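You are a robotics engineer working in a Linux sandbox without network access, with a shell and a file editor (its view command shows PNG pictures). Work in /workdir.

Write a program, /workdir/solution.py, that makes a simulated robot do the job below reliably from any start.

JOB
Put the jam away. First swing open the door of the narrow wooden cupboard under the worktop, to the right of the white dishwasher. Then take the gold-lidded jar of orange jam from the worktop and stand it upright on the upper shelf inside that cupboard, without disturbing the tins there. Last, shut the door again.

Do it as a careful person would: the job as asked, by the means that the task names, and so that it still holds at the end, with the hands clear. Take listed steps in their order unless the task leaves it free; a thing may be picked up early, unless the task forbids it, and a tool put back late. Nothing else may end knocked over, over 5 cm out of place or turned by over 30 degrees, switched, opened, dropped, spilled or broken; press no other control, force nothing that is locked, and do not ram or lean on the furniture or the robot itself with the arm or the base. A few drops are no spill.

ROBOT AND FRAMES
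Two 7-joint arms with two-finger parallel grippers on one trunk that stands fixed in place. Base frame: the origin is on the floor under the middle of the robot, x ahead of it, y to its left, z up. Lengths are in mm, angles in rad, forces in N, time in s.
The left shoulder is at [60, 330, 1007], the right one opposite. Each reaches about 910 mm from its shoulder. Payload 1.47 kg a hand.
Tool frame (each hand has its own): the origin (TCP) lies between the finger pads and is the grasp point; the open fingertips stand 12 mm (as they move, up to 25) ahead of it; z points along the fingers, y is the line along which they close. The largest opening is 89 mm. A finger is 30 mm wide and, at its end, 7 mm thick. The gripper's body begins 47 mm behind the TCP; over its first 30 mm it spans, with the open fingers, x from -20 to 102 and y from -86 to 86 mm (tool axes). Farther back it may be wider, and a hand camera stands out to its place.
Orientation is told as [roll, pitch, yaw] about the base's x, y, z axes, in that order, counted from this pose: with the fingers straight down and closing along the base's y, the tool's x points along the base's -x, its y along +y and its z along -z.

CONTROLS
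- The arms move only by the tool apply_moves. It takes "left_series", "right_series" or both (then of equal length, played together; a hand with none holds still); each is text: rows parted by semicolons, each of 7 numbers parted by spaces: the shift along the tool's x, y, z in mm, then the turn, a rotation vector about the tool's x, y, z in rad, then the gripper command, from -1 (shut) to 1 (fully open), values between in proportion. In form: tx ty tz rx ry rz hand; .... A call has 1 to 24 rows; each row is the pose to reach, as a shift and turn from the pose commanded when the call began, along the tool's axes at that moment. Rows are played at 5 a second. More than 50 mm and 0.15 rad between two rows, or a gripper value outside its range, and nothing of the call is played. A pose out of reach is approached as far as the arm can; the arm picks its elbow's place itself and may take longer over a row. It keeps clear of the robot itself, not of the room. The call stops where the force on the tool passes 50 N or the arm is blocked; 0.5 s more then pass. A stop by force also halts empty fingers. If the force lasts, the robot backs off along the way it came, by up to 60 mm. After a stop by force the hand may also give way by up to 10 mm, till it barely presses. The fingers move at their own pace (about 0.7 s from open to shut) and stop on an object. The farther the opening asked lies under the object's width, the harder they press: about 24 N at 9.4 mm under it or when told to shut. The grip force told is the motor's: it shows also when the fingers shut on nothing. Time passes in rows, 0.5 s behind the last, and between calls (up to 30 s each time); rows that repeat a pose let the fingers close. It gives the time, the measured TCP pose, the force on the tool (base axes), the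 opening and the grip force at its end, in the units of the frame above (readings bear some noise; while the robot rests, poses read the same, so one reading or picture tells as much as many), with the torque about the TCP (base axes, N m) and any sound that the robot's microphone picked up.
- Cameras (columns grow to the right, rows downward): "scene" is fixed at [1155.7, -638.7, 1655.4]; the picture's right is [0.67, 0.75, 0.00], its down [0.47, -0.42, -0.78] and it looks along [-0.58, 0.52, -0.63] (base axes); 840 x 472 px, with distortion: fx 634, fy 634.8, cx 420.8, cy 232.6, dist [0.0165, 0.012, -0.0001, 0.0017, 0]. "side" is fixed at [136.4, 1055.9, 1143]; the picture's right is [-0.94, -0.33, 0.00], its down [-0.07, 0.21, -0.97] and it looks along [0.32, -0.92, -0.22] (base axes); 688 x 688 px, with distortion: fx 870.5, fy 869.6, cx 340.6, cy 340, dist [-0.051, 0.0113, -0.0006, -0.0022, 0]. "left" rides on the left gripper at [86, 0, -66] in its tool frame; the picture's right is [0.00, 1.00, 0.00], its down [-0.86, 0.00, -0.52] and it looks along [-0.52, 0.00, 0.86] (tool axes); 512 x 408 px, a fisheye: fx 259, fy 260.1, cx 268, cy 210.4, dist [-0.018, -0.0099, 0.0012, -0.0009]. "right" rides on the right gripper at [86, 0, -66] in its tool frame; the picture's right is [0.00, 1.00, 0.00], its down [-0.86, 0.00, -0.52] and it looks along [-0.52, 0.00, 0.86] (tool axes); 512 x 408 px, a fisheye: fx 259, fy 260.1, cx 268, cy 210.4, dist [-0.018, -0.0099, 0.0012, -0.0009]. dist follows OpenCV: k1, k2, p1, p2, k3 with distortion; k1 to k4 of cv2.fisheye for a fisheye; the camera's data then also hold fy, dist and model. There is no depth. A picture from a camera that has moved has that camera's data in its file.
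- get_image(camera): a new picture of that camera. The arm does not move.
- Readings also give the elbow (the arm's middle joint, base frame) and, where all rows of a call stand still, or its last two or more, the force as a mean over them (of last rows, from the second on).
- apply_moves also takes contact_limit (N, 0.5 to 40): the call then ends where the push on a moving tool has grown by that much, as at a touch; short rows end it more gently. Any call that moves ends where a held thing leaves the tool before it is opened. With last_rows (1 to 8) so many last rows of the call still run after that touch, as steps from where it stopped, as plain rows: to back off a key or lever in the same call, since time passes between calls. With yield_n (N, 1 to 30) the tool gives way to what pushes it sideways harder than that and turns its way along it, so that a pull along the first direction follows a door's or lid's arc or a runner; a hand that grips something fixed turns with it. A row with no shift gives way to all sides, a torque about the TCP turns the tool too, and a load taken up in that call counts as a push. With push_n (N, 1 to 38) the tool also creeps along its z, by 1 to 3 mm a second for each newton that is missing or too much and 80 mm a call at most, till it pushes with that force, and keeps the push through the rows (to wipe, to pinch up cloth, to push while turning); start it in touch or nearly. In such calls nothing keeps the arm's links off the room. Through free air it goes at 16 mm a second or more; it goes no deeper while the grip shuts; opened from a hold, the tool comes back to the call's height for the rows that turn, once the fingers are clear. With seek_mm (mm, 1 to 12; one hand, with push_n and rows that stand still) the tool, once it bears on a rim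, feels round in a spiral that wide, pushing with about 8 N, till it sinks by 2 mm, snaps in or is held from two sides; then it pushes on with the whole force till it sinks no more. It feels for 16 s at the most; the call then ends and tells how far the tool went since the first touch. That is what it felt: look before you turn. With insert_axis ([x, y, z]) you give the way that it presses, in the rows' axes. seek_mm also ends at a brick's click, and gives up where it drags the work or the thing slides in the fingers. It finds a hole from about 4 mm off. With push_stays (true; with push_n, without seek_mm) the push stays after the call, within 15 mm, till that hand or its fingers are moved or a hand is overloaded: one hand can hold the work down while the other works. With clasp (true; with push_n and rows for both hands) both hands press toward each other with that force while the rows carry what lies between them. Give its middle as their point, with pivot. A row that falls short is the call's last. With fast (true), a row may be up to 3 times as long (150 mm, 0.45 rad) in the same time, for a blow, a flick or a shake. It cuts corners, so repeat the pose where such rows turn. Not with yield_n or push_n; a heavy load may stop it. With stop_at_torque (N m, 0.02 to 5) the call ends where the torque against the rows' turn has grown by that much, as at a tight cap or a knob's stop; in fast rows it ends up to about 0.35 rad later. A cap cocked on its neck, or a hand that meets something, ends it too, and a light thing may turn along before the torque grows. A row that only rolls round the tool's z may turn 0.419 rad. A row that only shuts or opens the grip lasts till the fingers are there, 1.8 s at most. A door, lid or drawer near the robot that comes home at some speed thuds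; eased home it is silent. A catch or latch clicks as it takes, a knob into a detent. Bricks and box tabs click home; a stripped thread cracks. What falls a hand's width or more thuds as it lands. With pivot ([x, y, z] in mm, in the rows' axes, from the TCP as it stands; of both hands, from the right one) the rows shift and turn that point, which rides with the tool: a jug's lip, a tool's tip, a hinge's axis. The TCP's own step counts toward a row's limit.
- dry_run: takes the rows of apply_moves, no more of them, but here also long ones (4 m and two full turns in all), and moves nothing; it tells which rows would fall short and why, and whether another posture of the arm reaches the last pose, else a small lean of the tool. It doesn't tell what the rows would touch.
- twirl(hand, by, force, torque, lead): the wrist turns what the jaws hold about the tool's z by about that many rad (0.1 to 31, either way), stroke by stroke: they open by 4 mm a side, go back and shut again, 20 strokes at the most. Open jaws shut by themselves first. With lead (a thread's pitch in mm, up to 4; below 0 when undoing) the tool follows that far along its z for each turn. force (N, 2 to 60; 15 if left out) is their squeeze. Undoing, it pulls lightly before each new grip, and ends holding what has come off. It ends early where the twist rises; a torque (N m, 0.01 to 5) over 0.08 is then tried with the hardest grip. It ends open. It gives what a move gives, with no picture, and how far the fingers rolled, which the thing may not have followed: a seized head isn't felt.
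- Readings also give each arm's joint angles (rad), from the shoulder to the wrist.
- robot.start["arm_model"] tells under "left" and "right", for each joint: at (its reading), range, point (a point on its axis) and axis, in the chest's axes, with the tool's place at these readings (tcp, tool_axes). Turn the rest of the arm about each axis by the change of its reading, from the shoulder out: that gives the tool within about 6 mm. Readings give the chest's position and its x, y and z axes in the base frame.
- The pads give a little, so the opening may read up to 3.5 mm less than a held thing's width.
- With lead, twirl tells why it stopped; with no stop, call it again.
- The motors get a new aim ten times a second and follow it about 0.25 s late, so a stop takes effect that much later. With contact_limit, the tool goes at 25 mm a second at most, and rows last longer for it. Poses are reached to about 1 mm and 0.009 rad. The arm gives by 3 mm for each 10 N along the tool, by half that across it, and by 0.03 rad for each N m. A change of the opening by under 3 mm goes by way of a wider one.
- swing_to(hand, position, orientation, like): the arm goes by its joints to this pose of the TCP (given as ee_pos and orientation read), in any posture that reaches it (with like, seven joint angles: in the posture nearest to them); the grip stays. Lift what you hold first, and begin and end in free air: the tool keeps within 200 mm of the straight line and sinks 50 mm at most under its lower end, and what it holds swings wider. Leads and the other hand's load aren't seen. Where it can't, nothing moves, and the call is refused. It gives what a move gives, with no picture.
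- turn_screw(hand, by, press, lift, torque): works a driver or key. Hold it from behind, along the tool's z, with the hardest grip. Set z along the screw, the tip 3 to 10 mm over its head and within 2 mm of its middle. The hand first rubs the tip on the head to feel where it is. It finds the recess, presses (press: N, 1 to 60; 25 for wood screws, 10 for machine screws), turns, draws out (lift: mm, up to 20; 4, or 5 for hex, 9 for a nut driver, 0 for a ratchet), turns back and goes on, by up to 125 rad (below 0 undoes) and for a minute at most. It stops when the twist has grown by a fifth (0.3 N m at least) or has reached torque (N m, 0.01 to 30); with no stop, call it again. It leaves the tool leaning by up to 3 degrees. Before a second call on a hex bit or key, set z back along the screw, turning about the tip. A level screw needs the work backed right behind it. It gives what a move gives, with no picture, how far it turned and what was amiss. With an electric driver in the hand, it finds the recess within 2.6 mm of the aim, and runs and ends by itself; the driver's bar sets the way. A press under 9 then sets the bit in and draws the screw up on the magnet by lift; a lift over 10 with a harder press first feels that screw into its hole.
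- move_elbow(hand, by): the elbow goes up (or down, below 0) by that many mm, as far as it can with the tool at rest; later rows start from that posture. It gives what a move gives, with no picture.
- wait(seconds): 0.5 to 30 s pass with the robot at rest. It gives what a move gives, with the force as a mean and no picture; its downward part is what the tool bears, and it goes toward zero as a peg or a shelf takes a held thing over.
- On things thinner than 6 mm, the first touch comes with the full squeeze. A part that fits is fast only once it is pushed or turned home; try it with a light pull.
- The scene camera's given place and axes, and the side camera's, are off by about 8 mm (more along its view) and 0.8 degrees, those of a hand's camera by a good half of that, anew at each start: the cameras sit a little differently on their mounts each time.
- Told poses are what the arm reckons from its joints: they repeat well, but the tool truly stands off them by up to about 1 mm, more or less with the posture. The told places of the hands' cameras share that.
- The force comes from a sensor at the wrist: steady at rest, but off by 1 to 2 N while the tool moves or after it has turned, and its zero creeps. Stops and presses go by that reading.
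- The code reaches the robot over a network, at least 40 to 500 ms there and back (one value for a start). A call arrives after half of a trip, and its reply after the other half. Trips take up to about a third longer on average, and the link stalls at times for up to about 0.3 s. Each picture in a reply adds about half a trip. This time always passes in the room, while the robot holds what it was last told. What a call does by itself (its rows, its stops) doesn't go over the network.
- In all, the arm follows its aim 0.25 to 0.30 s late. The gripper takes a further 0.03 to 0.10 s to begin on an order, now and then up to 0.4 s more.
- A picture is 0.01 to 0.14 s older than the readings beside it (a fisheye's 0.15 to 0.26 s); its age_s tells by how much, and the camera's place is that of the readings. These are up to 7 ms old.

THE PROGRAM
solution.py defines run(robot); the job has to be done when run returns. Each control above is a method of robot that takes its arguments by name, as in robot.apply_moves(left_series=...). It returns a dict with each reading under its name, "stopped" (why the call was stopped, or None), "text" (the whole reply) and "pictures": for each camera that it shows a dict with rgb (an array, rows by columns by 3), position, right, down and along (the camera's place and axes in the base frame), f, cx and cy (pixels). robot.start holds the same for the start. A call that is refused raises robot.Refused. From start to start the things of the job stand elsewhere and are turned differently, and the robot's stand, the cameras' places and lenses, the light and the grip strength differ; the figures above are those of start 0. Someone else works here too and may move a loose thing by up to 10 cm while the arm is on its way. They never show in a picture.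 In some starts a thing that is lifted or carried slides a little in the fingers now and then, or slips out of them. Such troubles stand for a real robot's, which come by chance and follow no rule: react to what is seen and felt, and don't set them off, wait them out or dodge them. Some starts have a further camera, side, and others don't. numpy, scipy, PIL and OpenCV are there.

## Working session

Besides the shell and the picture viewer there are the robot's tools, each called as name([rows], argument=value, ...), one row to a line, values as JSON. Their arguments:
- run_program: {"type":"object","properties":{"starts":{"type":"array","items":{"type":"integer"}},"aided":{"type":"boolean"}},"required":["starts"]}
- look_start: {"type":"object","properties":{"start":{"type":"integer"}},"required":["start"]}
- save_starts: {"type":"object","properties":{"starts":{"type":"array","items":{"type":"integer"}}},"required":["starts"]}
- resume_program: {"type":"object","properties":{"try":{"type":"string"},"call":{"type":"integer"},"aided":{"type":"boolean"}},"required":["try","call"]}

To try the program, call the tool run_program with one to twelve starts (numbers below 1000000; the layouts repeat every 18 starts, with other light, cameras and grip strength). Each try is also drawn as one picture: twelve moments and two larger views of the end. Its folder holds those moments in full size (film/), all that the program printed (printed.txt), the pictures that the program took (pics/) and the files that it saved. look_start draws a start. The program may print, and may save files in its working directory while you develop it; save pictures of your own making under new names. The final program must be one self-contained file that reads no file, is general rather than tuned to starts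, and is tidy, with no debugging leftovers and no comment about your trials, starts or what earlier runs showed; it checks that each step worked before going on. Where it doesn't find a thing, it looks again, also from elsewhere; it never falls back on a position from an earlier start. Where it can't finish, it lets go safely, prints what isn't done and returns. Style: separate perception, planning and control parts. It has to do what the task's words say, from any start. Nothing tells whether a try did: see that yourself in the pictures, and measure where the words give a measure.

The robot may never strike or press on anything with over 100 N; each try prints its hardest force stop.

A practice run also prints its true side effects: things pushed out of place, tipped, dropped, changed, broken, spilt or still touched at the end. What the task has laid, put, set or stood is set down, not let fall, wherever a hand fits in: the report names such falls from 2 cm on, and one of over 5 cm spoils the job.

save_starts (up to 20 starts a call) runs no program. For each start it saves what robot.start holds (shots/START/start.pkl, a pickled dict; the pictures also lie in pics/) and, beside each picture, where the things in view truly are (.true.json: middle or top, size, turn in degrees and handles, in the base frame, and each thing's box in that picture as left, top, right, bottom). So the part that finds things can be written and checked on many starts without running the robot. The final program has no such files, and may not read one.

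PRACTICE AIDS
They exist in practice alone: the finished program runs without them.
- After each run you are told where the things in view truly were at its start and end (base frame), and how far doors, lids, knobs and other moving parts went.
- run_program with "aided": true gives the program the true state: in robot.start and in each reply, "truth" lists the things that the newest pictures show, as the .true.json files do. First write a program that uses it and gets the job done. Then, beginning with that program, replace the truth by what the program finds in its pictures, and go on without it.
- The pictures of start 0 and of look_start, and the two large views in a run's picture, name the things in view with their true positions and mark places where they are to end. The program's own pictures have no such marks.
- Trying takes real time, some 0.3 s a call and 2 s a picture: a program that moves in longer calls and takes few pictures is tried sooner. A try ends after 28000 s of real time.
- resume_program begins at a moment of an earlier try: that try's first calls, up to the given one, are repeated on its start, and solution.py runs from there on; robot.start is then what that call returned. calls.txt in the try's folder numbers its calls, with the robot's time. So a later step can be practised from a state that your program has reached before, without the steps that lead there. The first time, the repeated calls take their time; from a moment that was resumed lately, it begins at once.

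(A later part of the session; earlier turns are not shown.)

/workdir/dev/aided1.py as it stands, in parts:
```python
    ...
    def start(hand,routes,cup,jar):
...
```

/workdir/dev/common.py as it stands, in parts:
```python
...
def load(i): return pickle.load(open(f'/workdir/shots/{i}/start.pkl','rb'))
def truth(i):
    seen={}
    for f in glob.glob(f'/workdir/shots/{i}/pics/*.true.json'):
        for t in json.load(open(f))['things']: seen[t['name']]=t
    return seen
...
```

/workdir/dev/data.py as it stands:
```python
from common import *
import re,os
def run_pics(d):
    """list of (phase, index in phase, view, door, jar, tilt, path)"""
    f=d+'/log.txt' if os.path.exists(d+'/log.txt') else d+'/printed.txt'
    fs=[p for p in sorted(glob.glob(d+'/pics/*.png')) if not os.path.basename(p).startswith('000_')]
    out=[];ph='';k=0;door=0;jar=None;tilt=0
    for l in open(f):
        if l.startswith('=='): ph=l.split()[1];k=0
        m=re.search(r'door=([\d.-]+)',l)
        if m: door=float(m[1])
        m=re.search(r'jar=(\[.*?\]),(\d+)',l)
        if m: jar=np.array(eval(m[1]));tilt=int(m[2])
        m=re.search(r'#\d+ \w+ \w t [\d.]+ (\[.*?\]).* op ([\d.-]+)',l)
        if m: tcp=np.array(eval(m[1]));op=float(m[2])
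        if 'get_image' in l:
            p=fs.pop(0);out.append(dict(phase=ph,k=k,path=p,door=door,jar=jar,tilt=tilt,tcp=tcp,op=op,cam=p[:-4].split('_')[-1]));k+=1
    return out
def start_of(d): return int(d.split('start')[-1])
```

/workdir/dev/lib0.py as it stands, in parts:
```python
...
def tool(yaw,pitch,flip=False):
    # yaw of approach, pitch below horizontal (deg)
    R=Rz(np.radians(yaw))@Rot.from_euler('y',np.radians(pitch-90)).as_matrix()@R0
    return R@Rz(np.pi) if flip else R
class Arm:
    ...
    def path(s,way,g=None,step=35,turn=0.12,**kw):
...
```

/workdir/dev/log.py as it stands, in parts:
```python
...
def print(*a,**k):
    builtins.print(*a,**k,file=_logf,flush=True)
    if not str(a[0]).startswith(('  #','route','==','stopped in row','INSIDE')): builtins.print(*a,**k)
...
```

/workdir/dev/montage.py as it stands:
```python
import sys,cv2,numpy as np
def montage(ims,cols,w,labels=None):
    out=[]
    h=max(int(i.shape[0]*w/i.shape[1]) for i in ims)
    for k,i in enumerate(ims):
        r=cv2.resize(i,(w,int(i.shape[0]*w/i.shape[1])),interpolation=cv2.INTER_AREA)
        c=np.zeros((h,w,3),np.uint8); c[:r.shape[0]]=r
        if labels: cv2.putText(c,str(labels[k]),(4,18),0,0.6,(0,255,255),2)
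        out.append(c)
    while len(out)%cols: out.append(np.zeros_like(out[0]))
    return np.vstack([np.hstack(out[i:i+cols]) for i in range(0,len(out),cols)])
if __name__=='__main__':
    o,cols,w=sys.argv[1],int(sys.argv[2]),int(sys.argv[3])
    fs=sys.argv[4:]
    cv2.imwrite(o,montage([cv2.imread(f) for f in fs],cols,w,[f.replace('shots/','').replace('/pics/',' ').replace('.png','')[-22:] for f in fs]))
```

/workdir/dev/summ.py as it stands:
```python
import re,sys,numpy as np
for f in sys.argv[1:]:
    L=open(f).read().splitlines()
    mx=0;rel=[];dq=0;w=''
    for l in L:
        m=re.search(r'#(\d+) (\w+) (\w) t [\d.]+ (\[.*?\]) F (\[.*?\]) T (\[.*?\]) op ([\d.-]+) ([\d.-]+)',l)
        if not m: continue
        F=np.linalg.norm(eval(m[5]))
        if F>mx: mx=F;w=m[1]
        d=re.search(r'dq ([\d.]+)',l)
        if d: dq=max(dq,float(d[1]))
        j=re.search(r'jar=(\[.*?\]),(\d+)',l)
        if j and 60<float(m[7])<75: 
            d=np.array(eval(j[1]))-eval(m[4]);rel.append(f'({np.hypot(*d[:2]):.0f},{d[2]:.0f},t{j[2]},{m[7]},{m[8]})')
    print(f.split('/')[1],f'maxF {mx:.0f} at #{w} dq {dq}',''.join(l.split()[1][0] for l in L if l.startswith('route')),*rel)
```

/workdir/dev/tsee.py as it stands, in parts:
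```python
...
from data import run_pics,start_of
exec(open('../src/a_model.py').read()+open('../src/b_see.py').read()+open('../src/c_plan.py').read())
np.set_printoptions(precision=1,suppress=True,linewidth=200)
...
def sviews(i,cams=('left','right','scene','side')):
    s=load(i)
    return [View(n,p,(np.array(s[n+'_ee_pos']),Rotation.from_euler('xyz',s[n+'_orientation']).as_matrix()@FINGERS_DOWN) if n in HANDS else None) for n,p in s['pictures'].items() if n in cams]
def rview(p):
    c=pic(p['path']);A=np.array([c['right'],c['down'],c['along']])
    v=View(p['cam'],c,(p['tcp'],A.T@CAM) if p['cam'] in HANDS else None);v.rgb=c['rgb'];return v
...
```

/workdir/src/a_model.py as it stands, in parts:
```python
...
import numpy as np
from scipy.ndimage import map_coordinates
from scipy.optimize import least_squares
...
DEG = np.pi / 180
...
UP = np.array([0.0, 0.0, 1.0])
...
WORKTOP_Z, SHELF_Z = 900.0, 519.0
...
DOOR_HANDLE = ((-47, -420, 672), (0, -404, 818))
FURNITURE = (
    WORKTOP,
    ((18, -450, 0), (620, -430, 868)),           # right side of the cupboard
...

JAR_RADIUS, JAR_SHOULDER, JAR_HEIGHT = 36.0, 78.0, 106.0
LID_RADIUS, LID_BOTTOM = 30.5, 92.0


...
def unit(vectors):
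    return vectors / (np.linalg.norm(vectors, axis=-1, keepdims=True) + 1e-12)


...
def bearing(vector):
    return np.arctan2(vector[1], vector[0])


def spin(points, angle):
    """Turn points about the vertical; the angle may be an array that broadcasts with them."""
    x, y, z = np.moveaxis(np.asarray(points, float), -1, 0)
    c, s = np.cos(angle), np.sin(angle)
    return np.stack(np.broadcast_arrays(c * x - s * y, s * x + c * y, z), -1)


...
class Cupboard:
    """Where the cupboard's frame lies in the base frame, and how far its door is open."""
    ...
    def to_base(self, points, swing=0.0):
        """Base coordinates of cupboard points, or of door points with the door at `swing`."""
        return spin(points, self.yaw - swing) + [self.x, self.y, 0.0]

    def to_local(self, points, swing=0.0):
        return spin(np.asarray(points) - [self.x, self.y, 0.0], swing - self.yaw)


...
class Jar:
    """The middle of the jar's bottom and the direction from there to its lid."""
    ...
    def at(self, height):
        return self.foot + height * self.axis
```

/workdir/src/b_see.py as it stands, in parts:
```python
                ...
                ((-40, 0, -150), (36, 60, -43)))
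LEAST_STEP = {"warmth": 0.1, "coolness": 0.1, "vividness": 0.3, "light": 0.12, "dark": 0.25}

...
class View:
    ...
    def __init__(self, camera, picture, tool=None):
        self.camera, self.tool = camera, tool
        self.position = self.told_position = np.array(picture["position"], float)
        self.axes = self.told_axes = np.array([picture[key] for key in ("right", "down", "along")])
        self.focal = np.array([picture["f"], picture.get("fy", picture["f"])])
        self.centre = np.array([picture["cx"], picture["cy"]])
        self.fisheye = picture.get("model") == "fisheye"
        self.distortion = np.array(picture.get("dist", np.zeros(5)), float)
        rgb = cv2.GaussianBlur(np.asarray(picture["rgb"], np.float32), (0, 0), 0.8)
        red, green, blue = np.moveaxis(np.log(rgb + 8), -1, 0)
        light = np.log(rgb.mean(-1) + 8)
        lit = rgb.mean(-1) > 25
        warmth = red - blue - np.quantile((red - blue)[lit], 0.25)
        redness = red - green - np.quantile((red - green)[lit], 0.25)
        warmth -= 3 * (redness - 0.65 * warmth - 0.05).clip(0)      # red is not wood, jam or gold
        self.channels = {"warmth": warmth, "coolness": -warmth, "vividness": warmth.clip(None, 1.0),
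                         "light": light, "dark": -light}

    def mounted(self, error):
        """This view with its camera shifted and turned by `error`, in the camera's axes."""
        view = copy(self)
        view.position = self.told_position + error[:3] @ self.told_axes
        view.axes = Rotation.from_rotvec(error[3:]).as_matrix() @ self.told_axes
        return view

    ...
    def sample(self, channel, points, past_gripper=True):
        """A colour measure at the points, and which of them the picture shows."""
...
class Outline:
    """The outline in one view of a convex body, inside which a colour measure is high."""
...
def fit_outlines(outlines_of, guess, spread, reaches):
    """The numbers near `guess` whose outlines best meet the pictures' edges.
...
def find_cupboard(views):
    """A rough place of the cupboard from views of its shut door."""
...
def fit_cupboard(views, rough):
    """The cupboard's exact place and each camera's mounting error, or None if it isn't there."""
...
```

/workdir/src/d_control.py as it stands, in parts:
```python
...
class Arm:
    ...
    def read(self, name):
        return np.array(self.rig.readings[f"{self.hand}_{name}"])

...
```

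View /workdir/dev/o.png

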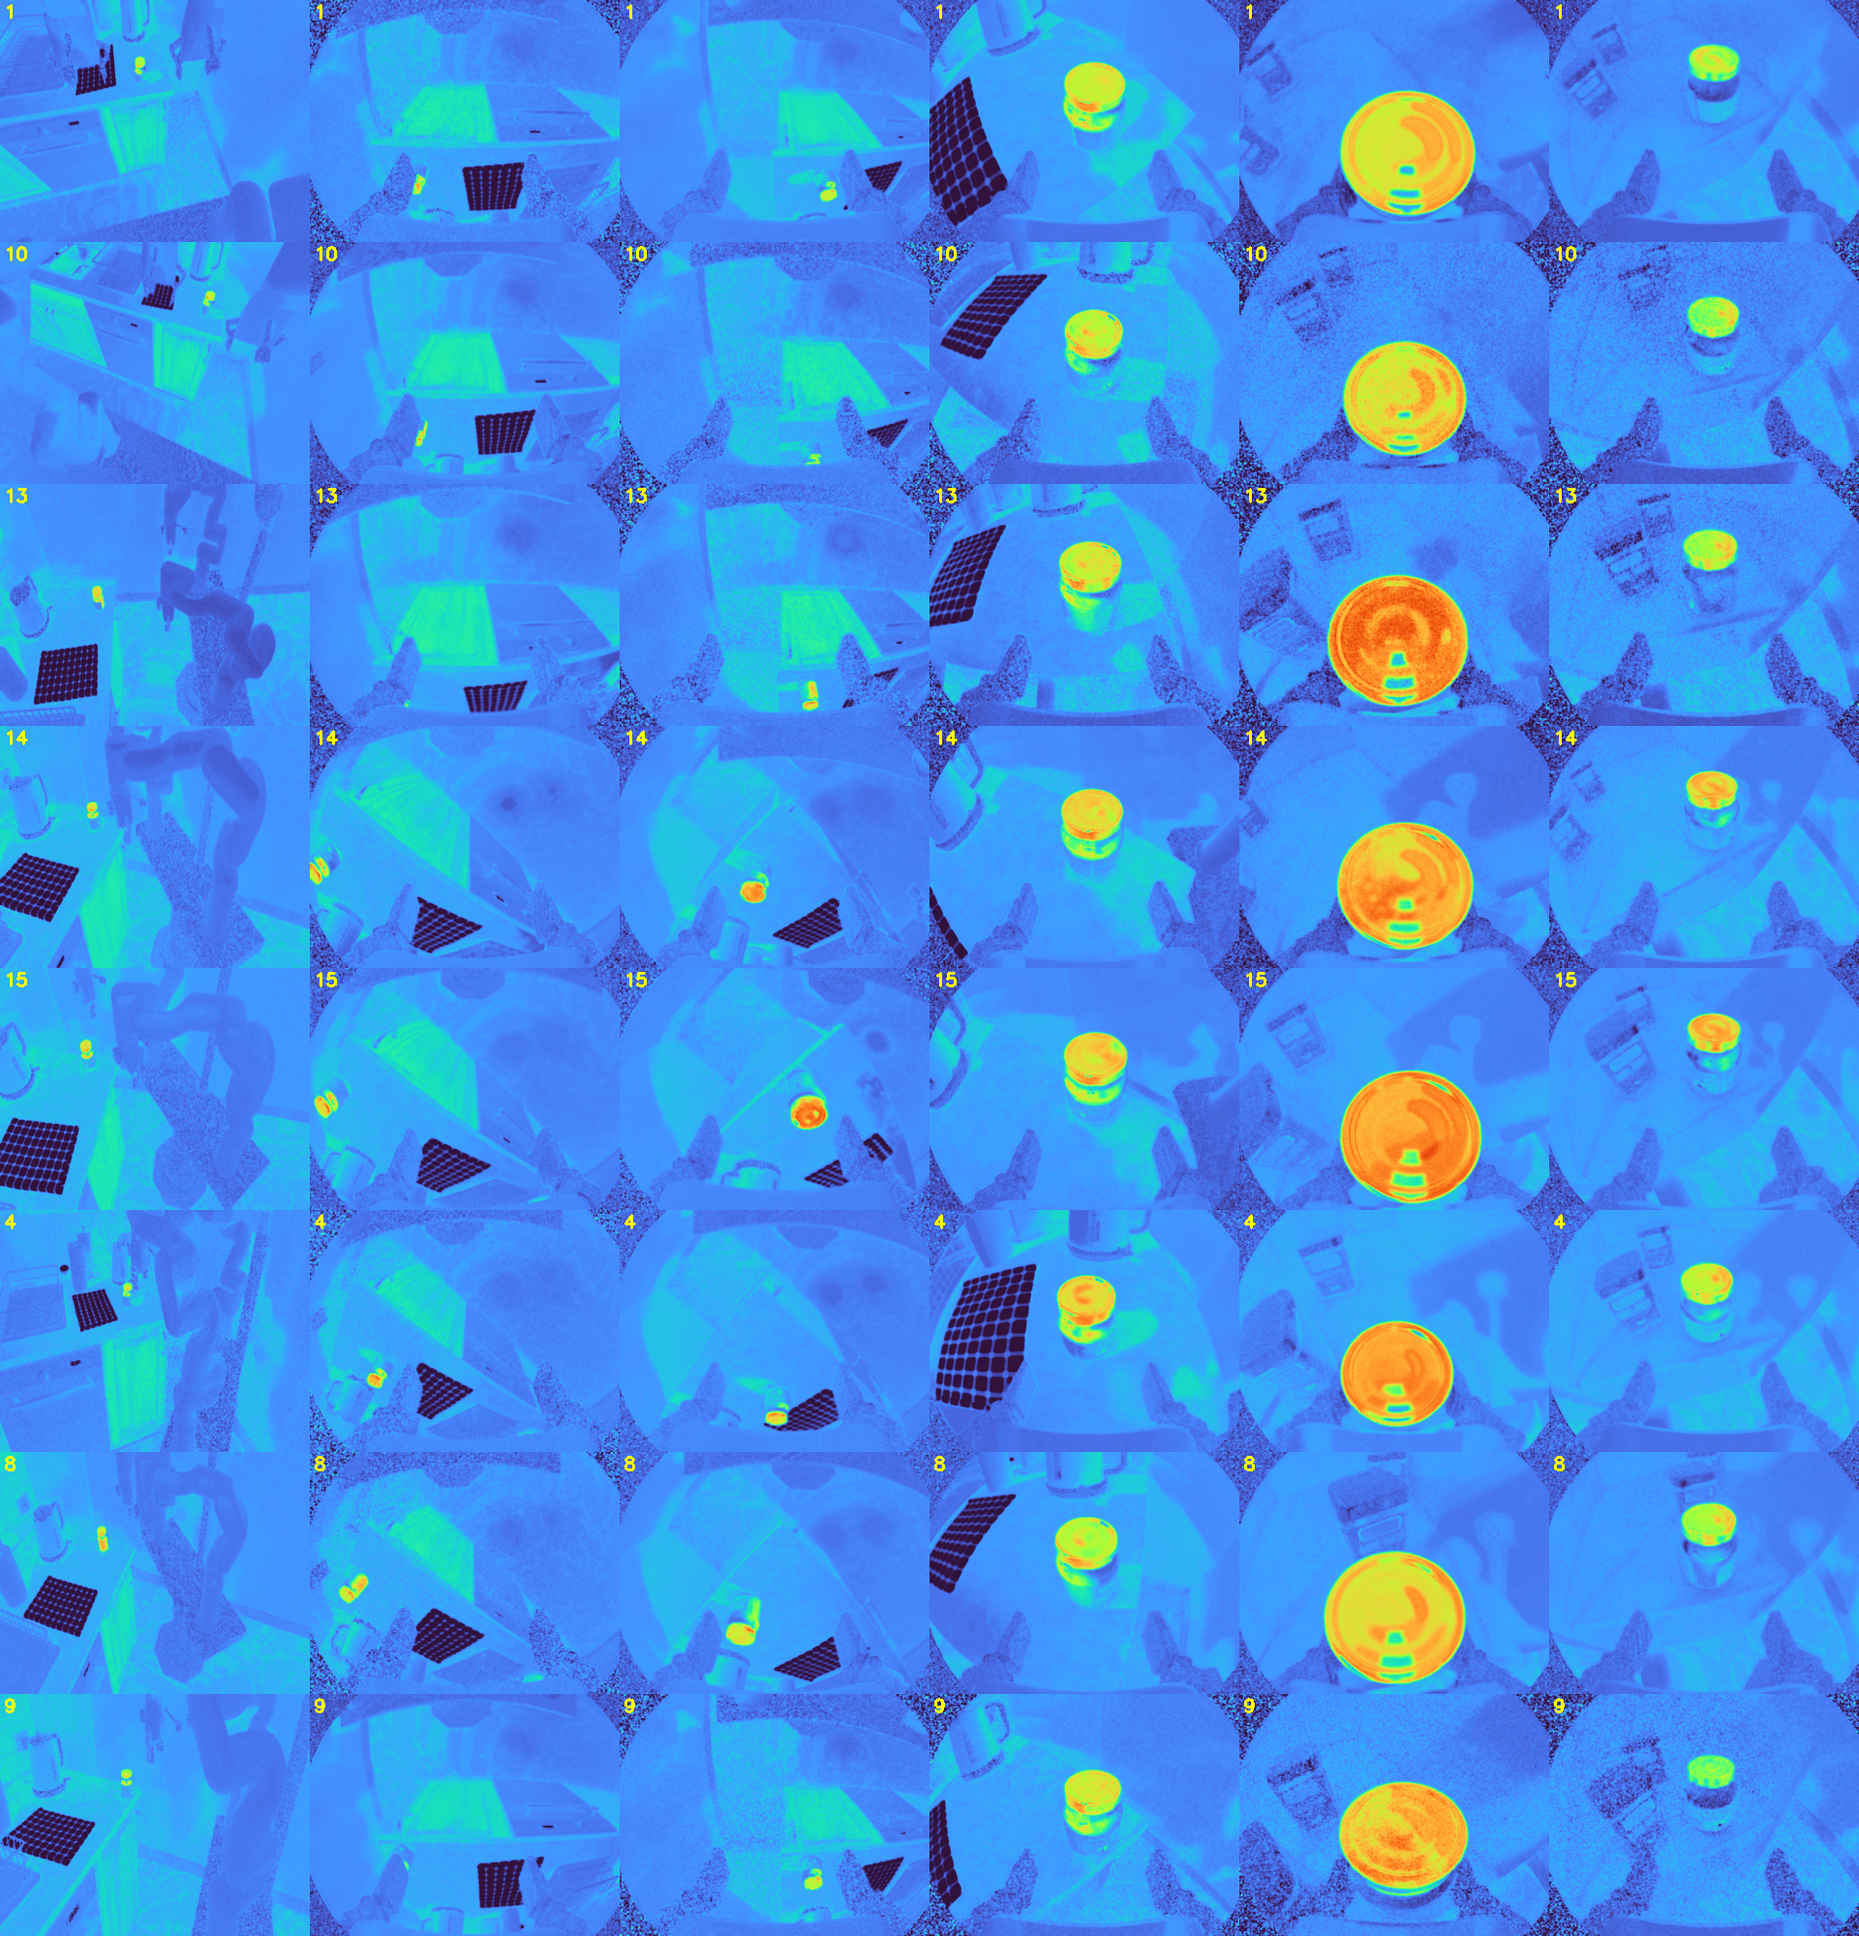

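```bash
cd /workdir/dev && python3 summ.py ../runs/005*/log.txt | cut -c1-250; grep -h INSIDE ../runs/00[45]*/log.txt ../runs/004*/printed.txt; cat > t7.py <<'E'
from tsee import *
import pickle
M=pickle.load(open('mounts.pkl','rb'))
runs={start_of(d):d for d in sorted(glob.glob('../runs/00[45]*'))}
ims=[];lab=[]
for i,d in runs.items():
    ps=[p for p in run_pics(d) if p['phase']=='look']
    if not ps: continue
    v=rview(ps[0]).mounted(M[i][1][ps[0]['cam']]);c=Cupboard(*M[i][0])
    X,Y=np.meshgrid(np.arange(420,0,-1.),np.arange(30,-480,-1.),indexing='ij')
    L,sh=v.sample('light',c.to_base(np.stack([X,Y,X*0+SHELF_Z],-1)))
    ims+=[v.rgb[:,:,::-1].copy(),cv2.applyColorMap(((L-np.median(L)+1.2)/2*255*sh).clip(0,255).astype(np.uint8),cv2.COLORMAP_TURBO)];lab+=[i,i]
cv2.imwrite('o.png',montage(ims,4,480,lab))
E
python3 t7.py
```

```text
runs maxF 9 at #109 dq 0.3 lrrlllrrll (7,-4,t0,71.6,28.4) (7,-4,t0,71.6,28.0) (7,-4,t0,71.6,28.6) (7,-3,t0,71.6,27.8) (7,-4,t0,71.6,27.6) (6,-4,t0,71.6,28.0)
runs maxF 11 at #56 dq 0.13 lrrrrrr (6,-4,t0,70.0,20.8) (6,-4,t0,70.0,20.9) (5,-8,t2,69.3,19.0) (6,-8,t2,69.3,18.6) (6,-8,t2,69.3,19.0) (5,-8,t2,69.3,18.6)
runs maxF 10 at #104 dq 0.2 lrrlllllr (6,-5,t0,70.7,21.0) (7,-4,t0,70.7,20.6) (6,-4,t0,70.7,20.8) (7,-4,t0,70.7,20.2) (6,-4,t0,70.7,21.0) (6,-4,t0,70.7,20.9)
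runs maxF 11 at #105 dq 0.78 lrrlllllr (5,-5,t0,71.2,28.4) (5,-4,t0,71.2,27.9) (5,-4,t0,71.2,27.5) (4,-4,t0,71.2,28.0) (5,-4,t0,71.2,28.0) (4,-4,t0,71.2,27.9)
runs maxF 11 at #110 dq 0.14 lrrlllrrllr (7,-4,t0,71.5,28.5) (8,-5,t0,71.5,27.8) (5,-9,t0,71.5,28.1) (4,-14,t1,71.5,28.2) (4,-14,t1,71.5,27.5) (5,-14,t0,71.5,27.4)
runs maxF 6 at #16 dq 0.05 lr
runs maxF 8 at #119 dq 0.14 lrrlllrrll (6,-5,t0,71.5,28.4) (7,-4,t0,71.5,28.0) (6,-5,t0,71.5,27.5) (6,-4,t0,71.5,28.3) (6,-4,t0,71.5,28.0) (6,-4,t0,71.5,28.5)
runs maxF 9 at #64 dq 0.27 rllrrrrr (7,-3,t0,70.8,27.7) (7,-2,t0,70.8,28.0) (7,-2,t0,70.8,28.1) (7,-2,t0,70.8,28.2) (7,-2,t0,70.8,27.7) (7,-2,t0,70.8,28.2)
INSIDE top end cupboard shelf [ 297. -223.  519.] [406.0, 524.0] -90.0
INSIDE tea tin [ 301. -201.  575.] [74.0, 74.0, 113.0] -77.0
INSIDE tea tin [ 160. -201.  575.] [74.0, 74.0, 113.0] -77.0
INSIDE top end cupboard shelf [ 296.98 -223.45  519.  ] [406.0, 524.0] -90.0
INSIDE tea tin [222.74 -64.35 575.  ] [74.0, 74.0, 113.0] -76.0
INSIDE top end cupboard shelf [ 296.98 -223.45  519.  ] [406.0, 524.0] -90.0
INSIDE tea tin [ 164.76 -201.53  575.  ] [74.0, 74.0, 113.0] -76.0
INSIDE top end cupboard shelf [ 296.98 -223.45  519.  ] [406.0, 524.0] -90.0
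INSIDE tea tin [ 147.08 -200.82  575.  ] [74.0, 74.0, 113.0] -76.0
INSIDE tea tin [ 311.83 -252.44  575.  ] [74.0, 74.0, 113.0] -90.0
INSIDE top end cupboard shelf [ 296.98 -223.45  519.  ] [406.0, 524.0] -90.0
INSIDE tea tin [ 222.74 -321.73  575.  ] [74.0, 74.0, 113.0] -76.0
INSIDE tea tin [  94. -202.  575.] [74.0, 74.0, 113.0] -77.0
INSIDE tea tin [ 258. -253.  575.] [74.0, 74.0, 113.0] -90.0
INSIDE top end cupboard shelf [ 297. -223.  519.] [406.0, 524.0] -90.0
```

View /workdir/dev/o.png

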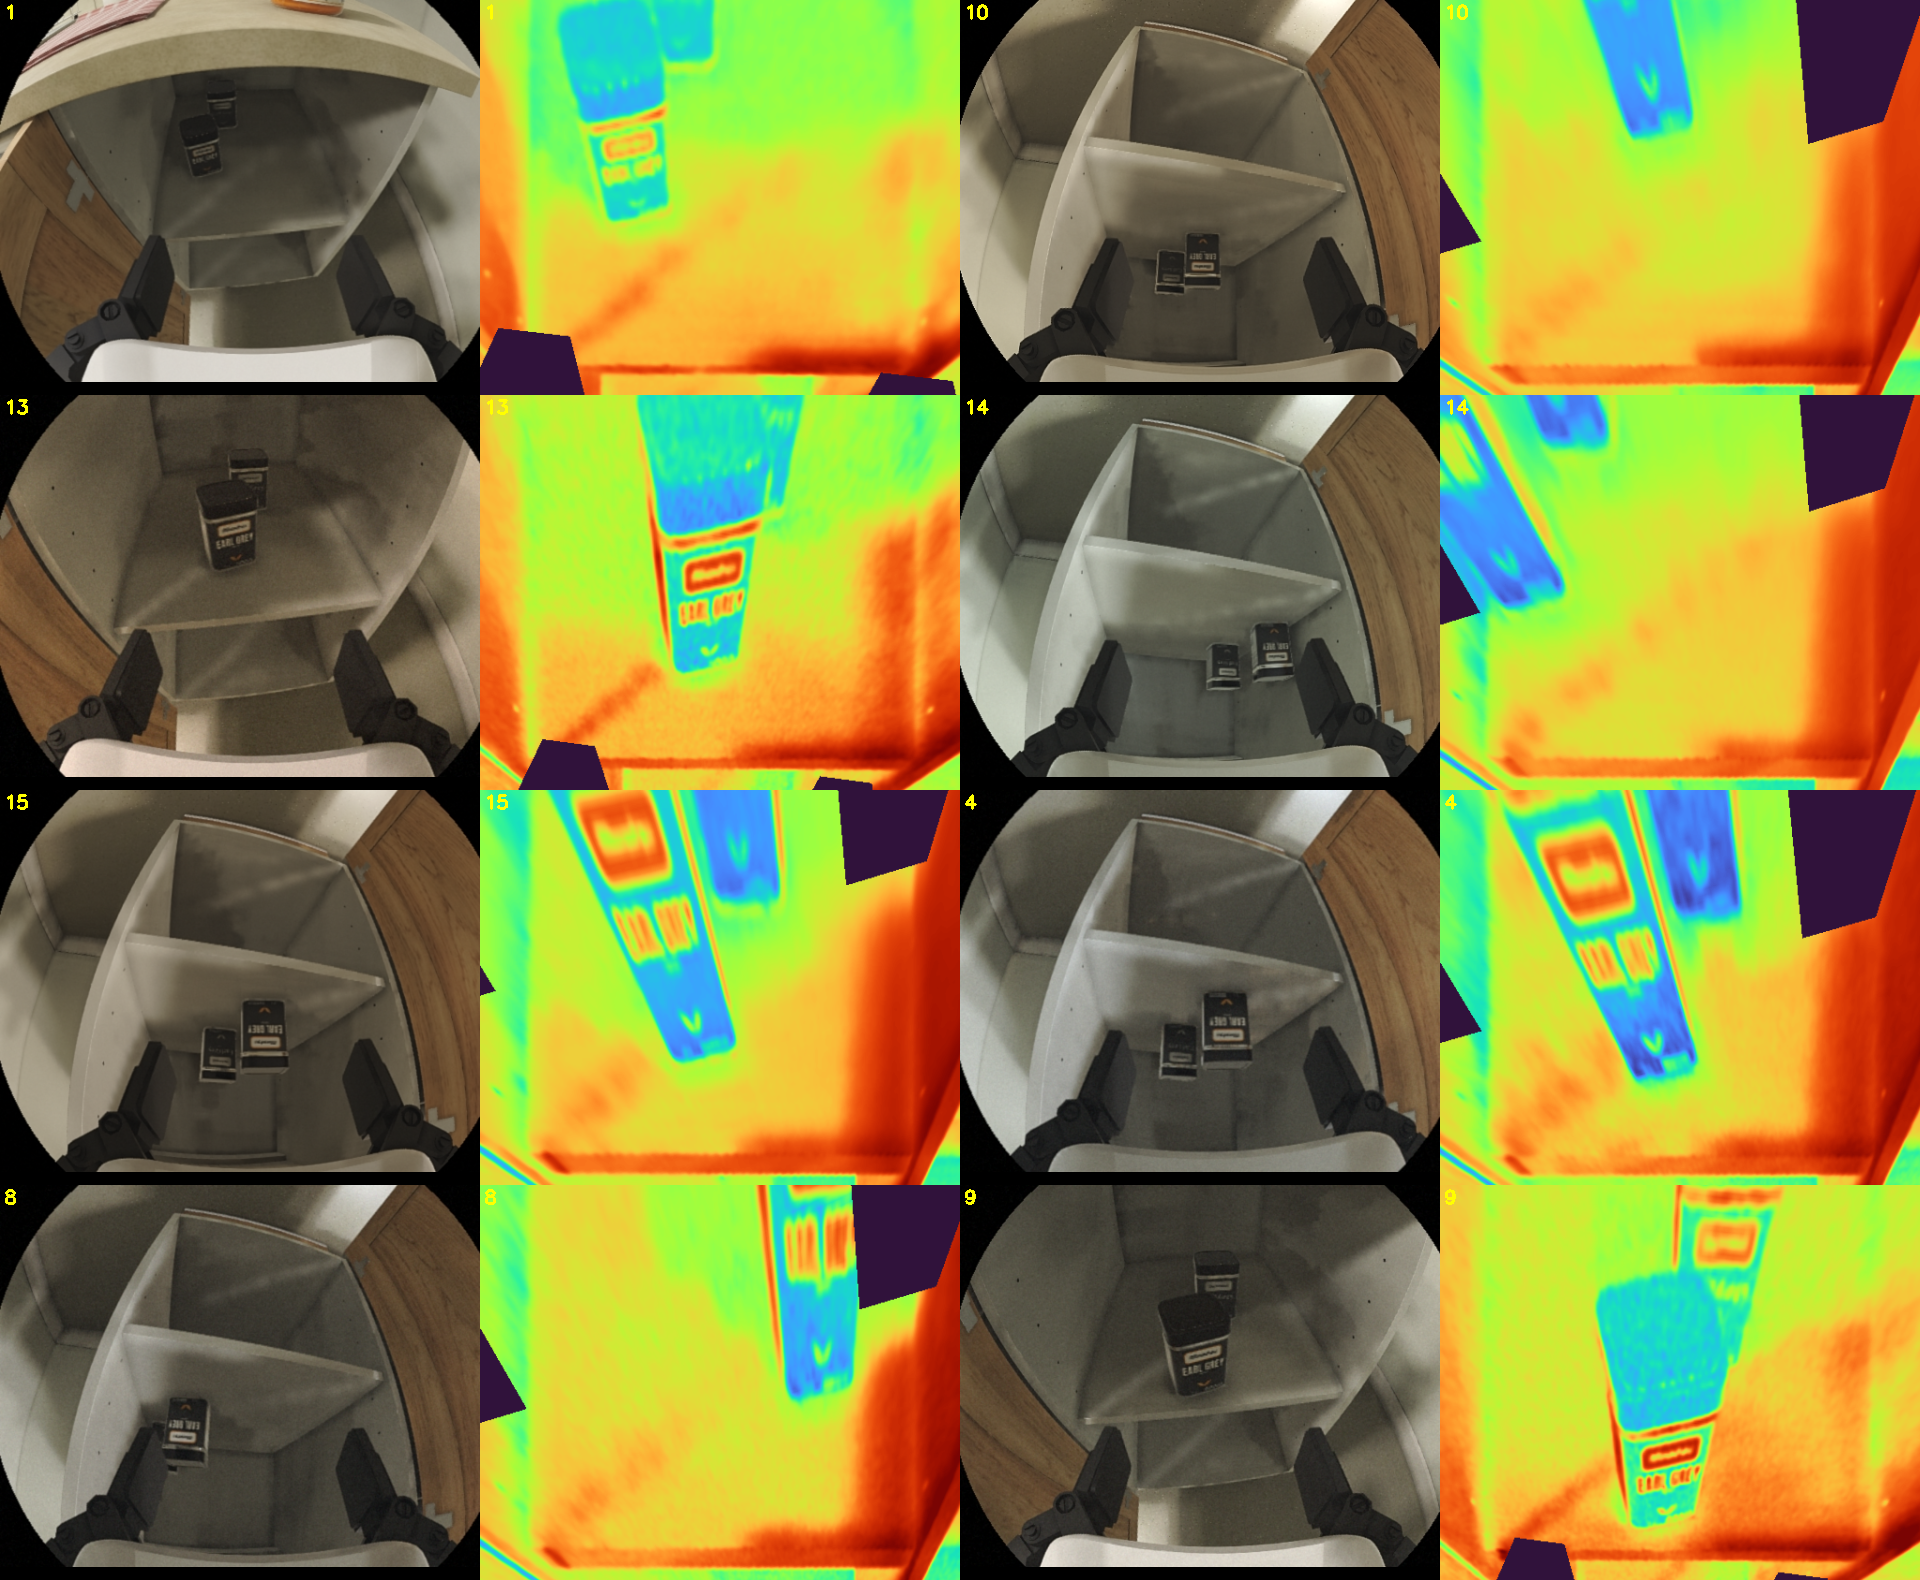

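```bash
cd /workdir/dev && python3 - <<'E'
a=open('../src/a_model.py').read()
a=a.replace("FURNITURE = (\n","JAR_AREA = ((-25, -460, 871), (400, 130, WORKTOP_Z))       # the worktop over the cupboard\nSHELF = ((35, -426, 501), (559, -20, SHELF_Z))\nFURNITURE = (\n")
open('../src/a_model.py','w').write(a)
b=open('../src/b_see.py').read()
b=b.replace('''LEAST_STEP = {"warmth": 0.1, "coolness": 0.1, "vividness": 0.3, "light": 0.12, "dark": 0.25}''','''LEAST_STEP = {"warmth": 0.1, "coolness": 0.1, "gold": 0.13, "light": 0.12, "dark": 0.25}''')
b=b.replace('''        warmth -= 3 * (redness - 0.65 * warmth - 0.05).clip(0)      # red is not wood, jam or gold
        self.channels = {"warmth": warmth, "coolness": -warmth, "vividness": warmth.clip(None, 1.0),
                         "light": light, "dark": -light}
''','''        gold = (warmth - 1.8 * redness).clip(0, 0.6)
        warmth -= 3 * (redness - 0.65 * warmth - 0.05).clip(0)      # red is not wood, jam or gold
        self.channels = {"warmth": warmth, "coolness": -warmth, "gold": gold,
                         "light": light, "dark": -light}
''')
b=b.rstrip('\n')+'''


def surface_grid(box, step):
    """Points on the top of a box, as rows along x and columns along y."""
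    (x0, y0, _), (x1, y1, z) = box
    x, y = np.mgrid[x0:x1:step, y0:y1:step]
    return np.stack([x, y, np.full(x.shape, z)], -1)


def lid_outline(view, jar):
    def clear_of_jam(points):
        sights = unit(points - view.position)
        return np.linalg.norm(np.cross(sights, jar.at(58) - view.position), axis=1) > 41

    across = unit(np.cross(jar.axis, [1, 1, 1]))
    ring = Rotation.from_rotvec(np.arange(0, 360, 12)[:, None] * DEG * jar.axis).apply(across)
    return Outline(view, np.vstack([jar.at(height) + radius * ring for height, radius in LID_RIMS]),
                   "gold", clear_of_jam)


def jar_scores(view, jars):
    """How well each of an array of jars puts a lid on a gold patch of its size, over jam."""
    def share(channel, low, high, points):
        values, shown = view.sample(channel, np.array(points))
        return (shown * ((values - low) / (high - low)).clip(0, 1)).mean(0)

    lid, jam = jars.at(LID_HEIGHT), jars.at(JAM_HEIGHT)
    sight = unit(lid - view.position)
    across = unit(np.cross(sight, jars.axis))
    back, beyond = np.cross(jars.axis, across), np.cross(across, sight)
    rim = 18 + 30 * np.abs((back * beyond).sum(-1, keepdims=True))
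    return (share("gold", 0.22, 0.42, [lid + 22 * way for way in (across, -across, back, -back)])
            - share("gold", 0.22, 0.42, [lid + 44 * across, lid - 44 * across, lid + rim * beyond])
            + share("warmth", 0.4, 0.8, [jam + side * across - 28 * back for side in (-15, 15)]) / 3)


def fit_jar(views, rough, spread, reaches):
    """The jar near a rough one that meets the lid's edges, and the share of them that it meets."""
    def unpack(numbers):
        axis = Rotation.from_rotvec(numbers[3:]).apply(rough.axis)
        return Jar(rough.at(LID_HEIGHT) + numbers[:3] - LID_HEIGHT * axis, axis)

    numbers, tally = fit_outlines(lambda trial: [lid_outline(view, unpack(trial)) for view in views],
                                  np.zeros(6), spread, reaches)
    met, expected = tally.sum(0)
    return unpack(numbers), met / max(expected, 12)


def find_jar(views, cupboard, surface):
    """The jar that stands or lies on a surface, or None."""
    places = cupboard.to_base(surface_grid(surface, 9)).reshape(-1, 3)
    headings = spin([1, 0, 0], np.arange(0, 360, 15) * DEG)
    standing = Jar(places, np.tile(UP, (len(places), 1)))
    lying = Jar(np.repeat(places + JAR_RADIUS * UP, len(headings), 0),
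                np.tile(headings, (len(places), 1)))
    found = []
    for jars, bonus in ((standing, 0.3), (lying, 0)):
        scores = sum(jar_scores(view, jars) for view in views)
        best = scores.argmax()
        if scores[best] > 0.55:
            jar, share = fit_jar(views, Jar(jars.foot[best], jars.axis[best]),
                                 [15, 15, 1, 0, 0, 0.3], (10, 6, 4))
            if share > 0.4:
                found.append((share + scores[best] / len(views) + bonus, jar))
    return max(found, key=lambda entry: entry[0])[1] if found else None


def find_tins(view, cupboard):
    """Points of the shelf's front part (cupboard frame) that dark things take up or hide."""
    points = surface_grid((SHELF[0], (330, *SHELF[1][1:])), 4)
    light, shown = view.sample("light", cupboard.to_base(points))
    x, y, _ = np.moveaxis(points / 400, -1, 0)
    terms = np.stack([np.ones_like(x), x, y, y * y], -1)
    bare = shown & (light > np.quantile(light[shown], 0.2))
    for _ in range(4):
        excess = light - terms @ np.linalg.lstsq(terms[bare], light[bare], rcond=None)[0]
        bare = shown & (np.abs(excess) < 0.2)
    dark = binary_opening(shown & (excess < -0.28), np.ones((2, 2)))
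    return points[binary_dilation(dark, iterations=2) | ~shown]


'''
open('../src/b_see.py','w').write(b)
a=open('../src/a_model.py').read()
a=a.replace("from scipy.ndimage import map_coordinates","from scipy.ndimage import binary_dilation, binary_opening, map_coordinates")
a=a.replace('''JAR_RADIUS, JAR_SHOULDER, JAR_HEIGHT = 36.0, 78.0, 106.0
LID_RADIUS, LID_BOTTOM = 30.5, 92.0
''','''# Heights count from the jar's bottom.
JAR_RADIUS, JAM_HEIGHT, LID_HEIGHT = 36.0, 72.0, 99.0
LID_RIMS = ((92.0, 30.5), (105.0, 30.0))         # height and radius
''')
open('../src/a_model.py','w').write(a)
E
cat > t8.py <<'E'
import tsee
from tsee import *
import pickle
M=pickle.load(open('mounts.pkl','rb'))
runs={start_of(d):d for d in sorted(glob.glob('../runs/00[45]*'))}
R=[]
for i,d in runs.items():
    c=Cupboard(*M[i][0]);m=M[i][1];out=[]
    ps=[p for p in run_pics(d) if p['phase']=='jar']
    if not ps: continue
    for k in (0,1,2,7,8):
        p=ps[k];v=rview(p).mounted(m[p['cam']]);t=time.time();j=find_jar([v],c,JAR_AREA if k<5 else SHELF)
        yaw=bearing(v.tool[1][:,2])
        out.append('None' if j is None else f"{spin(j.at(51)-p['jar'],-yaw)}{'' if j.upright else 'LYING'}")
    print(i,*out,round(time.time()-t,2))
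    vs=[rview(ps[k]).mounted(m[ps[k]['cam']]) for k in(0,1,2)]
    def outl(n):
        tsee.LID_RIMS=((n[2],n[3]),(n[4],n[5]));return [lid_outline(v,Jar(np.r_[n[:2],900],UP)) for v in vs]
    keep=tsee.LID_RIMS
    n,t=fit_outlines(outl,np.r_[ps[0]['jar'][:2],92,30.5,105,30],[2,2,3,2,3,2],(8,5,3));tsee.LID_RIMS=keep;R.append(n[2:]);print('    ',n[:2]-ps[0]['jar'][:2],n[2:],t.ravel())
print(np.mean(R,0))
E
OMP_NUM_THREADS=1 python3 t8.py
```

```text
1 [ 0.4 -1.  -1. ] [ 4.1 -0.8 -3.1] [ 2.1 -0.5 -1.1] [ 2.2 -1.4 -1. ] [ 1.6 -0.7 -1.9] 1.52
     [ 1.  -1.2] [ 91.8  28.8 105.3  29.3] [32 32 39 39 92 92]
10 [-2.6 -0.2 -0.7] [ 0.9  0.7 -2.7] [-0.1  0.7 -1.9] [ 0.3 -0.  -1.9] [-0.2  0.4 -2.6] 1.44
     [-0.9  0.4] [ 91.8  28.9 104.6  29.3] [31 31 37 37 73 81]
13 [ 0.4 -2.2 -1. ] [ 4.1 -2.1 -2.7] [ 1.1 -1.7 -0.9] [ 0.9 -1.3 -1.1] [ 4.2 -1.3 -2.5] 1.52
     [-0.2 -1.7] [ 91.8  28.9 106.5  28.7] [ 32  32  40  40 103 114]
14 [-0.9 -0.1 -1.1] [ 1.8 -0.2 -2.9] [-0.  -0.4 -1.9] [-0.6  0.  -1.8] [ 1.4  0.9 -2.5] 1.45
     [-0.3  0.7] [ 92.   29.1 104.9  29.1] [ 32  32  37  37 101 101]
15 [-1.3  0.9 -0.8] [ 1.   0.3 -2.7] [-1.1  0.3 -1.7] [-0.  -0.9 -1.1] [ 2.1 -0.2 -2.1] 1.58
     [0.7 1.4] [ 92.   30.1 105.1  29.1] [ 31  31  37  37 113 113]
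4 [-2.4 -0.2 -0.7] [ 0.3  1.  -3.1] [-2.7  0.6 -3.7] [ 0.7 -3.4 -3.3] [ 3.6 -1.6 -2.7] 1.54
     [-3.   3.5] [ 92.3  30.5 107.9  27. ] [15 30 37 40 74 77]
8 [-1.1  0.1 -0.7] [ 2.6  0.5 -3.1] [ 2.4  0.9 -1.4] [ 0.1  0.5 -0.7] [ 2.5 -0.  -2.9] 1.54
     [ 1.9 -0.1] [ 91.9  30.1 105.9  28.8] [ 16  32  22  38  96 116]
9 [-0.3 -0.6 -1.1] [ 3.1 -1.4 -2.9] [ 1.  -1.2 -1.3] [ 1.6 -0.8 -1.4] [ 2.4 -0.1 -1.7] 1.48
     [-1.  -0.6] [ 92.1  28.8 105.5  29. ] [33 33 39 39 83 83]
[ 92.   29.4 105.7  28.8]
```

```bash
cd /workdir/dev && sed -i 's/LID_RIMS = ((92.0, 30.5), (105.0, 30.0))/LID_RIMS = ((92.0, 29.3), (105.5, 29.1))/' ../src/a_model.py && export OMP_NUM_THREADS=1 && (python3 t8.py | grep -v '^    ' > b.txt &) ; cat > t9.py <<'E'
from tsee import *
import pickle,os
S=pickle.load(open('smounts.pkl','rb')) if os.path.exists('smounts.pkl') else {}
for i in range(36):
    vs=sviews(i,('left','right','scene'))
    if i not in S:
        c,m=fit_cupboard(vs,find_cupboard(vs));S[i]=(tuple(c.__dict__.values()),m)
    c=Cupboard(*S[i][0]);m=S[i][1];vs=[v.mounted(m[v.camera]) for v in vs]
    T=np.array(truth(i)['apricot jam jar']['centre']);t=time.time();j=find_jar(vs,c,JAR_AREA)
    print(i,c.to_local(T),'None' if j is None else f"{j.at(51)-T}{'' if j.upright else 'LYING'}",round(time.time()-t,1),flush=True)
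pickle.dump(S,open('smounts.pkl','wb'))
E
OMP_NUM_THREADS=1 python3 t9.py; cat b.txt
```

```text
0 [ 160.4 -417.9  951. ] [-4.9 -3.1 -0.1] 3.7
1 [  68.6 -275.3  951. ] [-4.3 -0.7  0.1] 3.6
2 [ 161.7 -195.1  951. ] [ 2.1  2.8 -0.2] 3.5
3 [  43.8 -412.4  951. ] [-2.1  0.3 -0.7] 3.7
4 [ 173.4 -221.4  951. ] [ 3.2 -0.   0.2] 3.6
5 [ 165.  -206.9  951. ] [-9.8 -2.2  0.1] 3.8
6 [ 105.8 -328.6  951. ] [-4.2 -2.3 -0.7] 3.8
7 [  64.4 -423.6  951. ] [-0.3  0.3 -1.3] 3.6
8 [ 166.4 -385.2  951. ] [ 0.7  0.6 -1.9] 3.6
9 [  16.8 -359.8  951. ] [-2.  -2.4  0.8] 3.8
10 [ 114.3 -345.1  951. ] [-7.   0.7 -0. ] 3.7
11 [  20.6 -219.3  951. ] [-0.9  0.3 -0.8] 3.6
12 [  23.2 -377.1  951. ] [-1.4  0.1 -1.5] 3.7
13 [  74.5 -338.5  951. ] [-9.1 45.8 -0. ] 3.7
14 [ 137.1 -381.9  951. ] [ 0.4 -0.  -1.5] 2.4
15 [ 124.7 -420.8  951. ] [-0.3 -1.1 -1.1] 2.3
16 [  74.5 -360.9  951. ] [ 0.2 -3.2  0.4] 2.3
17 [ 193.9 -246.7  951. ] [ 2.6 -1.4 -0.9] 2.2
18 [ 158.1 -418.3  951. ] [-4.5  1.1 -0.1] 2.2
19 [  68.9 -273.3  951. ] [-1.2 -2.9 -0.1] 2.2
20 [ 161.9 -192.2  951. ] [-1.2 -5.  -0.1] 2.2
21 [  42.9 -411.4  951. ] [ 0.8  0.1 -0.8] 2.2
22 [ 173.9 -219.   951. ] [-3.   0.8 -0.6] 2.3
23 [ 164.5 -210.1  951. ] [-7.6 -1.1 -0.5] 2.3
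24 [ 105.6 -328.1  951. ] [-1.7  0.2 -0. ] 2.4
25 [  64.1 -423.8  951. ] [-0.4 -0.2 -1.9] 2.2
26 [ 165.9 -383.   951. ] [ 1.4 -2.5 -1.5] 2.3
27 [  17.7 -359.7  951. ] [-1.3  0.7 -0.6] 2.2
28 [ 115.  -343.8  951. ] [-7.2 -4.4 -0. ] 2.3
29 [  18.6 -218.   951. ] [-5.3 -1.8  0.3] 3.2
30 [  21.3 -378.9  951. ] [-0.   0.3 -0.9] 3.9
31 [  73.5 -339.7  951. ] [-6.  -2.2  0.1] 3.6
32 [ 136.6 -381.2  951. ] [-0.1 -0.7 -1.9] 3.9
33 [ 125.4 -423.   951. ] [ 1.2  1.1 -1.7] 2.9
34 [  73.4 -359.2  951. ] [-5.9 -2.2  0.1] 3.8
35 [ 193.8 -248.8  951. ] [ 6.5  0.1 -1.1] 3.6
1 [ 0.9 -1.  -0.8] [ 1.8 -0.8 -1.1] [ 1.4 -0.3  0.2] [ 1.4 -1.3  0.3] [ 0.7 -0.7 -1.1] 1.44
10 [-2.2  0.  -0.3] [-0.4  0.8 -1.3] [-0.8  0.7 -0.4] [-0.4 -0.  -0.3] [-1.   0.3 -1.8] 1.48
13 [ 0.8 -2.1 -0.6] [ 1.9 -2.1 -1. ] [ 0.4 -1.7  0.2] [ 0.2 -1.4  0.3] [ 2.  -1.4 -1. ] 1.29
14 [-0.6 -0.1 -0.5] [-0.5 -0.2 -0.9] [-0.7 -0.4 -0.5] [-1.2  0.1 -0.5] [-0.8  0.8 -1. ] 1.36
15 [-0.8  0.6 -0.4] [-1.3  0.4 -0.6] [-1.6  0.4 -0.3] [-0.5 -0.8  0.2] [ 0.3 -0.3 -0.9] 1.57
4 [-1.9  0.3 -0.7] [-0.6  1.2 -2.1] [-3.4  0.4 -2.1] [ 0.  -3.5 -1.4] [ 1.7 -1.6 -1.3] 1.18
8 [-0.7  0.4 -0.3] [ 0.6  0.5 -1.3] [ 2.2  0.8 -0.5] [-0.3  0.3  0.4] [ 0.4 -0.1 -1.4] 1.02
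9 [-0.4 -0.4 -0.4] [ 0.4 -1.3 -1. ] [-0.3 -1.2 -0.2] [ 0.6 -0.7 -0.4] [ 0.9 -0.  -0.9] 1.13
[ 92.   29.4 105.7  28.8]
```

```bash
cd /workdir && grep -n -B6 -A4 'dq 0.78' runs/005_start15/log.txt | cut -c1-220; python3 -c "
import pickle;s=pickle.load(open('shots/0/start.pkl','rb'));print(s['arm_model']['left']['range']);print(s.keys());print({k:v for k,v in s['pictures']['left'].items() if k!='rgb'})"; grep -h dry_run runs/005*/log.txt | grep -v 'every row' | cut -c1-400; grep -h -A3 'fall short' runs/00[23]*/printed.txt | head; cat runs/005_start9/printed.txt
```

```text
24-  #21 get_image right  door=27.0 jar=[455.0, -378.0, 951.0],0
25-  #22 apply r t 42.3 [236.7, -7.7, 1069.4] F [0.1, -0.7, 0.7] T [0.11, 0.02, 0.01] op 88.4 0.0 q [-0.22  0.98  2.1   1.86 -0.82  2.09  0.02]    door=27.0 jar=[455.0, -378.0, 951.0],0
26-  #23 get_image right  door=27.0 jar=[455.0, -378.0, 951.0],0
27-== edge
28-route right 0.3 [-1.63  1.35  2.65  1.66 -1.    2.56 -0.31]
29-  #24 swing r t 47.9 [399.3, -254.7, 1140.7] F [0.1, -0.8, 1.2] T [0.13, 0.0, 0.0] op 88.4 0.0 q [-0.95  1.13  2.36  1.76 -0.89  2.29 -0.17] dq 0.03   door=27.0 jar=[455.0, -378.0, 951.0],0
30:  #25 swing r t 51.3 [300.4, -559.6, 1180.1] F [0.2, -1.3, 1.7] T [0.18, 0.01, 0.0] op 88.4 0.1 q [-2.41  0.83  2.39  1.77 -0.58  1.98 -0.88] dq 0.78   door=27.0 jar=[455.0, -378.0, 951.0],0
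31-  #26 dry_run right every row is in reach door=27.0 jar=[455.0, -378.0, 951.0],0
32-route left 1.7 [ 1.19  0.15 -0.22  1.57  0.03  1.43  1.28]
33-  #27 swing l t 56.8 [475.0, 260.9, 1153.6] F [-0.4, 0.1, -0.1] T [-0.03, -0.07, 0.01] op 88.7 0.0 q [ 0.64 -0.19 -0.39  1.7  -0.12  1.6  -0.37] dq 0.00   door=27.0 jar=[455.0, -378.0, 951.0],0
34-  #28 swing l t 59.6 [344.6, -105.7, 1070.0] F [0.0, 0.3, 0.1] T [-0.06, 0.01, 0.02] op 88.7 0.0 q [ 1.15  0.15 -0.17  1.57  0.03  1.43  1.29] dq 0.05   door=27.0 jar=[455.0, -378.0, 951.0],0
[[-3.05433, 3.05433], [-2.02458, 2.05949], [-3.05433, 3.05433], [-0.05236, 3.15905], [-3.05433, 3.05433], [-1.65806, 3.10669], [-3.05433, 3.05433]]
dict_keys(['stopped', 'text', 'time', 'left_ee_pos', 'left_orientation', 'left_wrist_force', 'left_torque', 'left_opening', 'left_gripper_force', 'left_joint angles', 'left_elbow', 'right_ee_pos', 'right_orientation', 'right_wrist_force', 'right_torque', 'right_opening', 'right_gripper_force', 'right_joint angles', 'right_elbow', 'chest position', 'chest axes', 'pictures', 'arm_model'])
{'position': array([ 289. ,  110.8, 1189.1]), 'right': array([5.e-04, 1.e+00, 2.e-04]), 'down': array([ 8.558e-01, -5.000e-04,  5.173e-01]), 'along': array([ 5.173e-01, -1.000e-04, -8.558e-01]), 'f': 259.0, 'cx': 268.0, 'cy': 210.4, 'fy': 260.1, 'dist': array([-0.018 , -0.0099,  0.0012, -0.0009]), 'model': 'fisheye', 'age_s': 0.224}
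{'stopped': None, 'text': "right hand would fall short: row 12, 13, 14, 15, 16, 17, 18 (row 12: the arm would meet the robot's body; short by 8.0 mm and 0.017 rad; no clear posture reaches the last pose from here)", 'right hand would fall short': "row 12, 13, 14, 15, 16, 17, 18 (row 12: the arm would meet the robot's body; short by 8.0 mm and 0.017 rad; no clear posture reaches the last pose from here)", 'truth': [{'name': 'end cupboard door', 'centre': [674.0, 51.0, 509.0], 'handles': [[625.0, -137.0, 745.0]], 'moves': 'turns', 'axis': [0.0, 0.0, -1.0], 'pivot': [665.0, 275.0, 508.0], 'now': 0.0, 'shut_open': [0.0, 108.0]}, {'name': 'apricot jam jar', 'centre': [821.0, -144.0, 951.0], 'size': [72.0, 72.0, 103.0], 'yaw': 13.0, 'tilt': 0, 'foot_top_z': [900.0, 1003.0]}, {'name': 'lid', 'centre': [821.0, -144.0, 999.0], 'size': [61.0, 61.0, 14.0], 'yaw': 13.0, 'tilt': 0, 'foot_top_z': [992.0, 1006.0]}], 'pictures': {}}
 right t 11.6 p [ 611.9 -135.8  744.6] err [ 5.25 -0.59 -0.4 ] [-0.0, -0.005, 0.001] F [9.8, 1.3, 0.7] T [0.14, 0.09, 0.16] op 10.7 24.2 q [0.641, 0.632, -0.302, 1.97, -2.36, 0.222, -0.351] el [240.1, -215.1, 1214.2] None None [1.3] []
 right t 12.7 p [ 596.6 -133.6  744.8] err [ 4.23 -0.67 -0.2 ] [-0.0, -0.004, -0.0] F [7.3, 1.4, 1.1] T [0.16, -0.06, 0.09] op 10.7 24.5 q [0.677, 0.602, -0.314, 2.028, -2.314, 0.25, -0.363] el [230.9, -213.0, 1220.0] None None [3.4] []
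 right t 14.0 p [ 566.  -127.4  744.8] err [ 1.91 -0.53 -0.2 ] [-0.003, -0.005, -0.003] F [3.7, 0.6, 0.9] T [0.11, 0.15, 0.08] op 10.7 24.1 q [0.75, 0.546, -0.328, 2.133, -2.218, 0.311, -0.389] el [214.0, -210.0, 1231.2] None None [7.7] []
```

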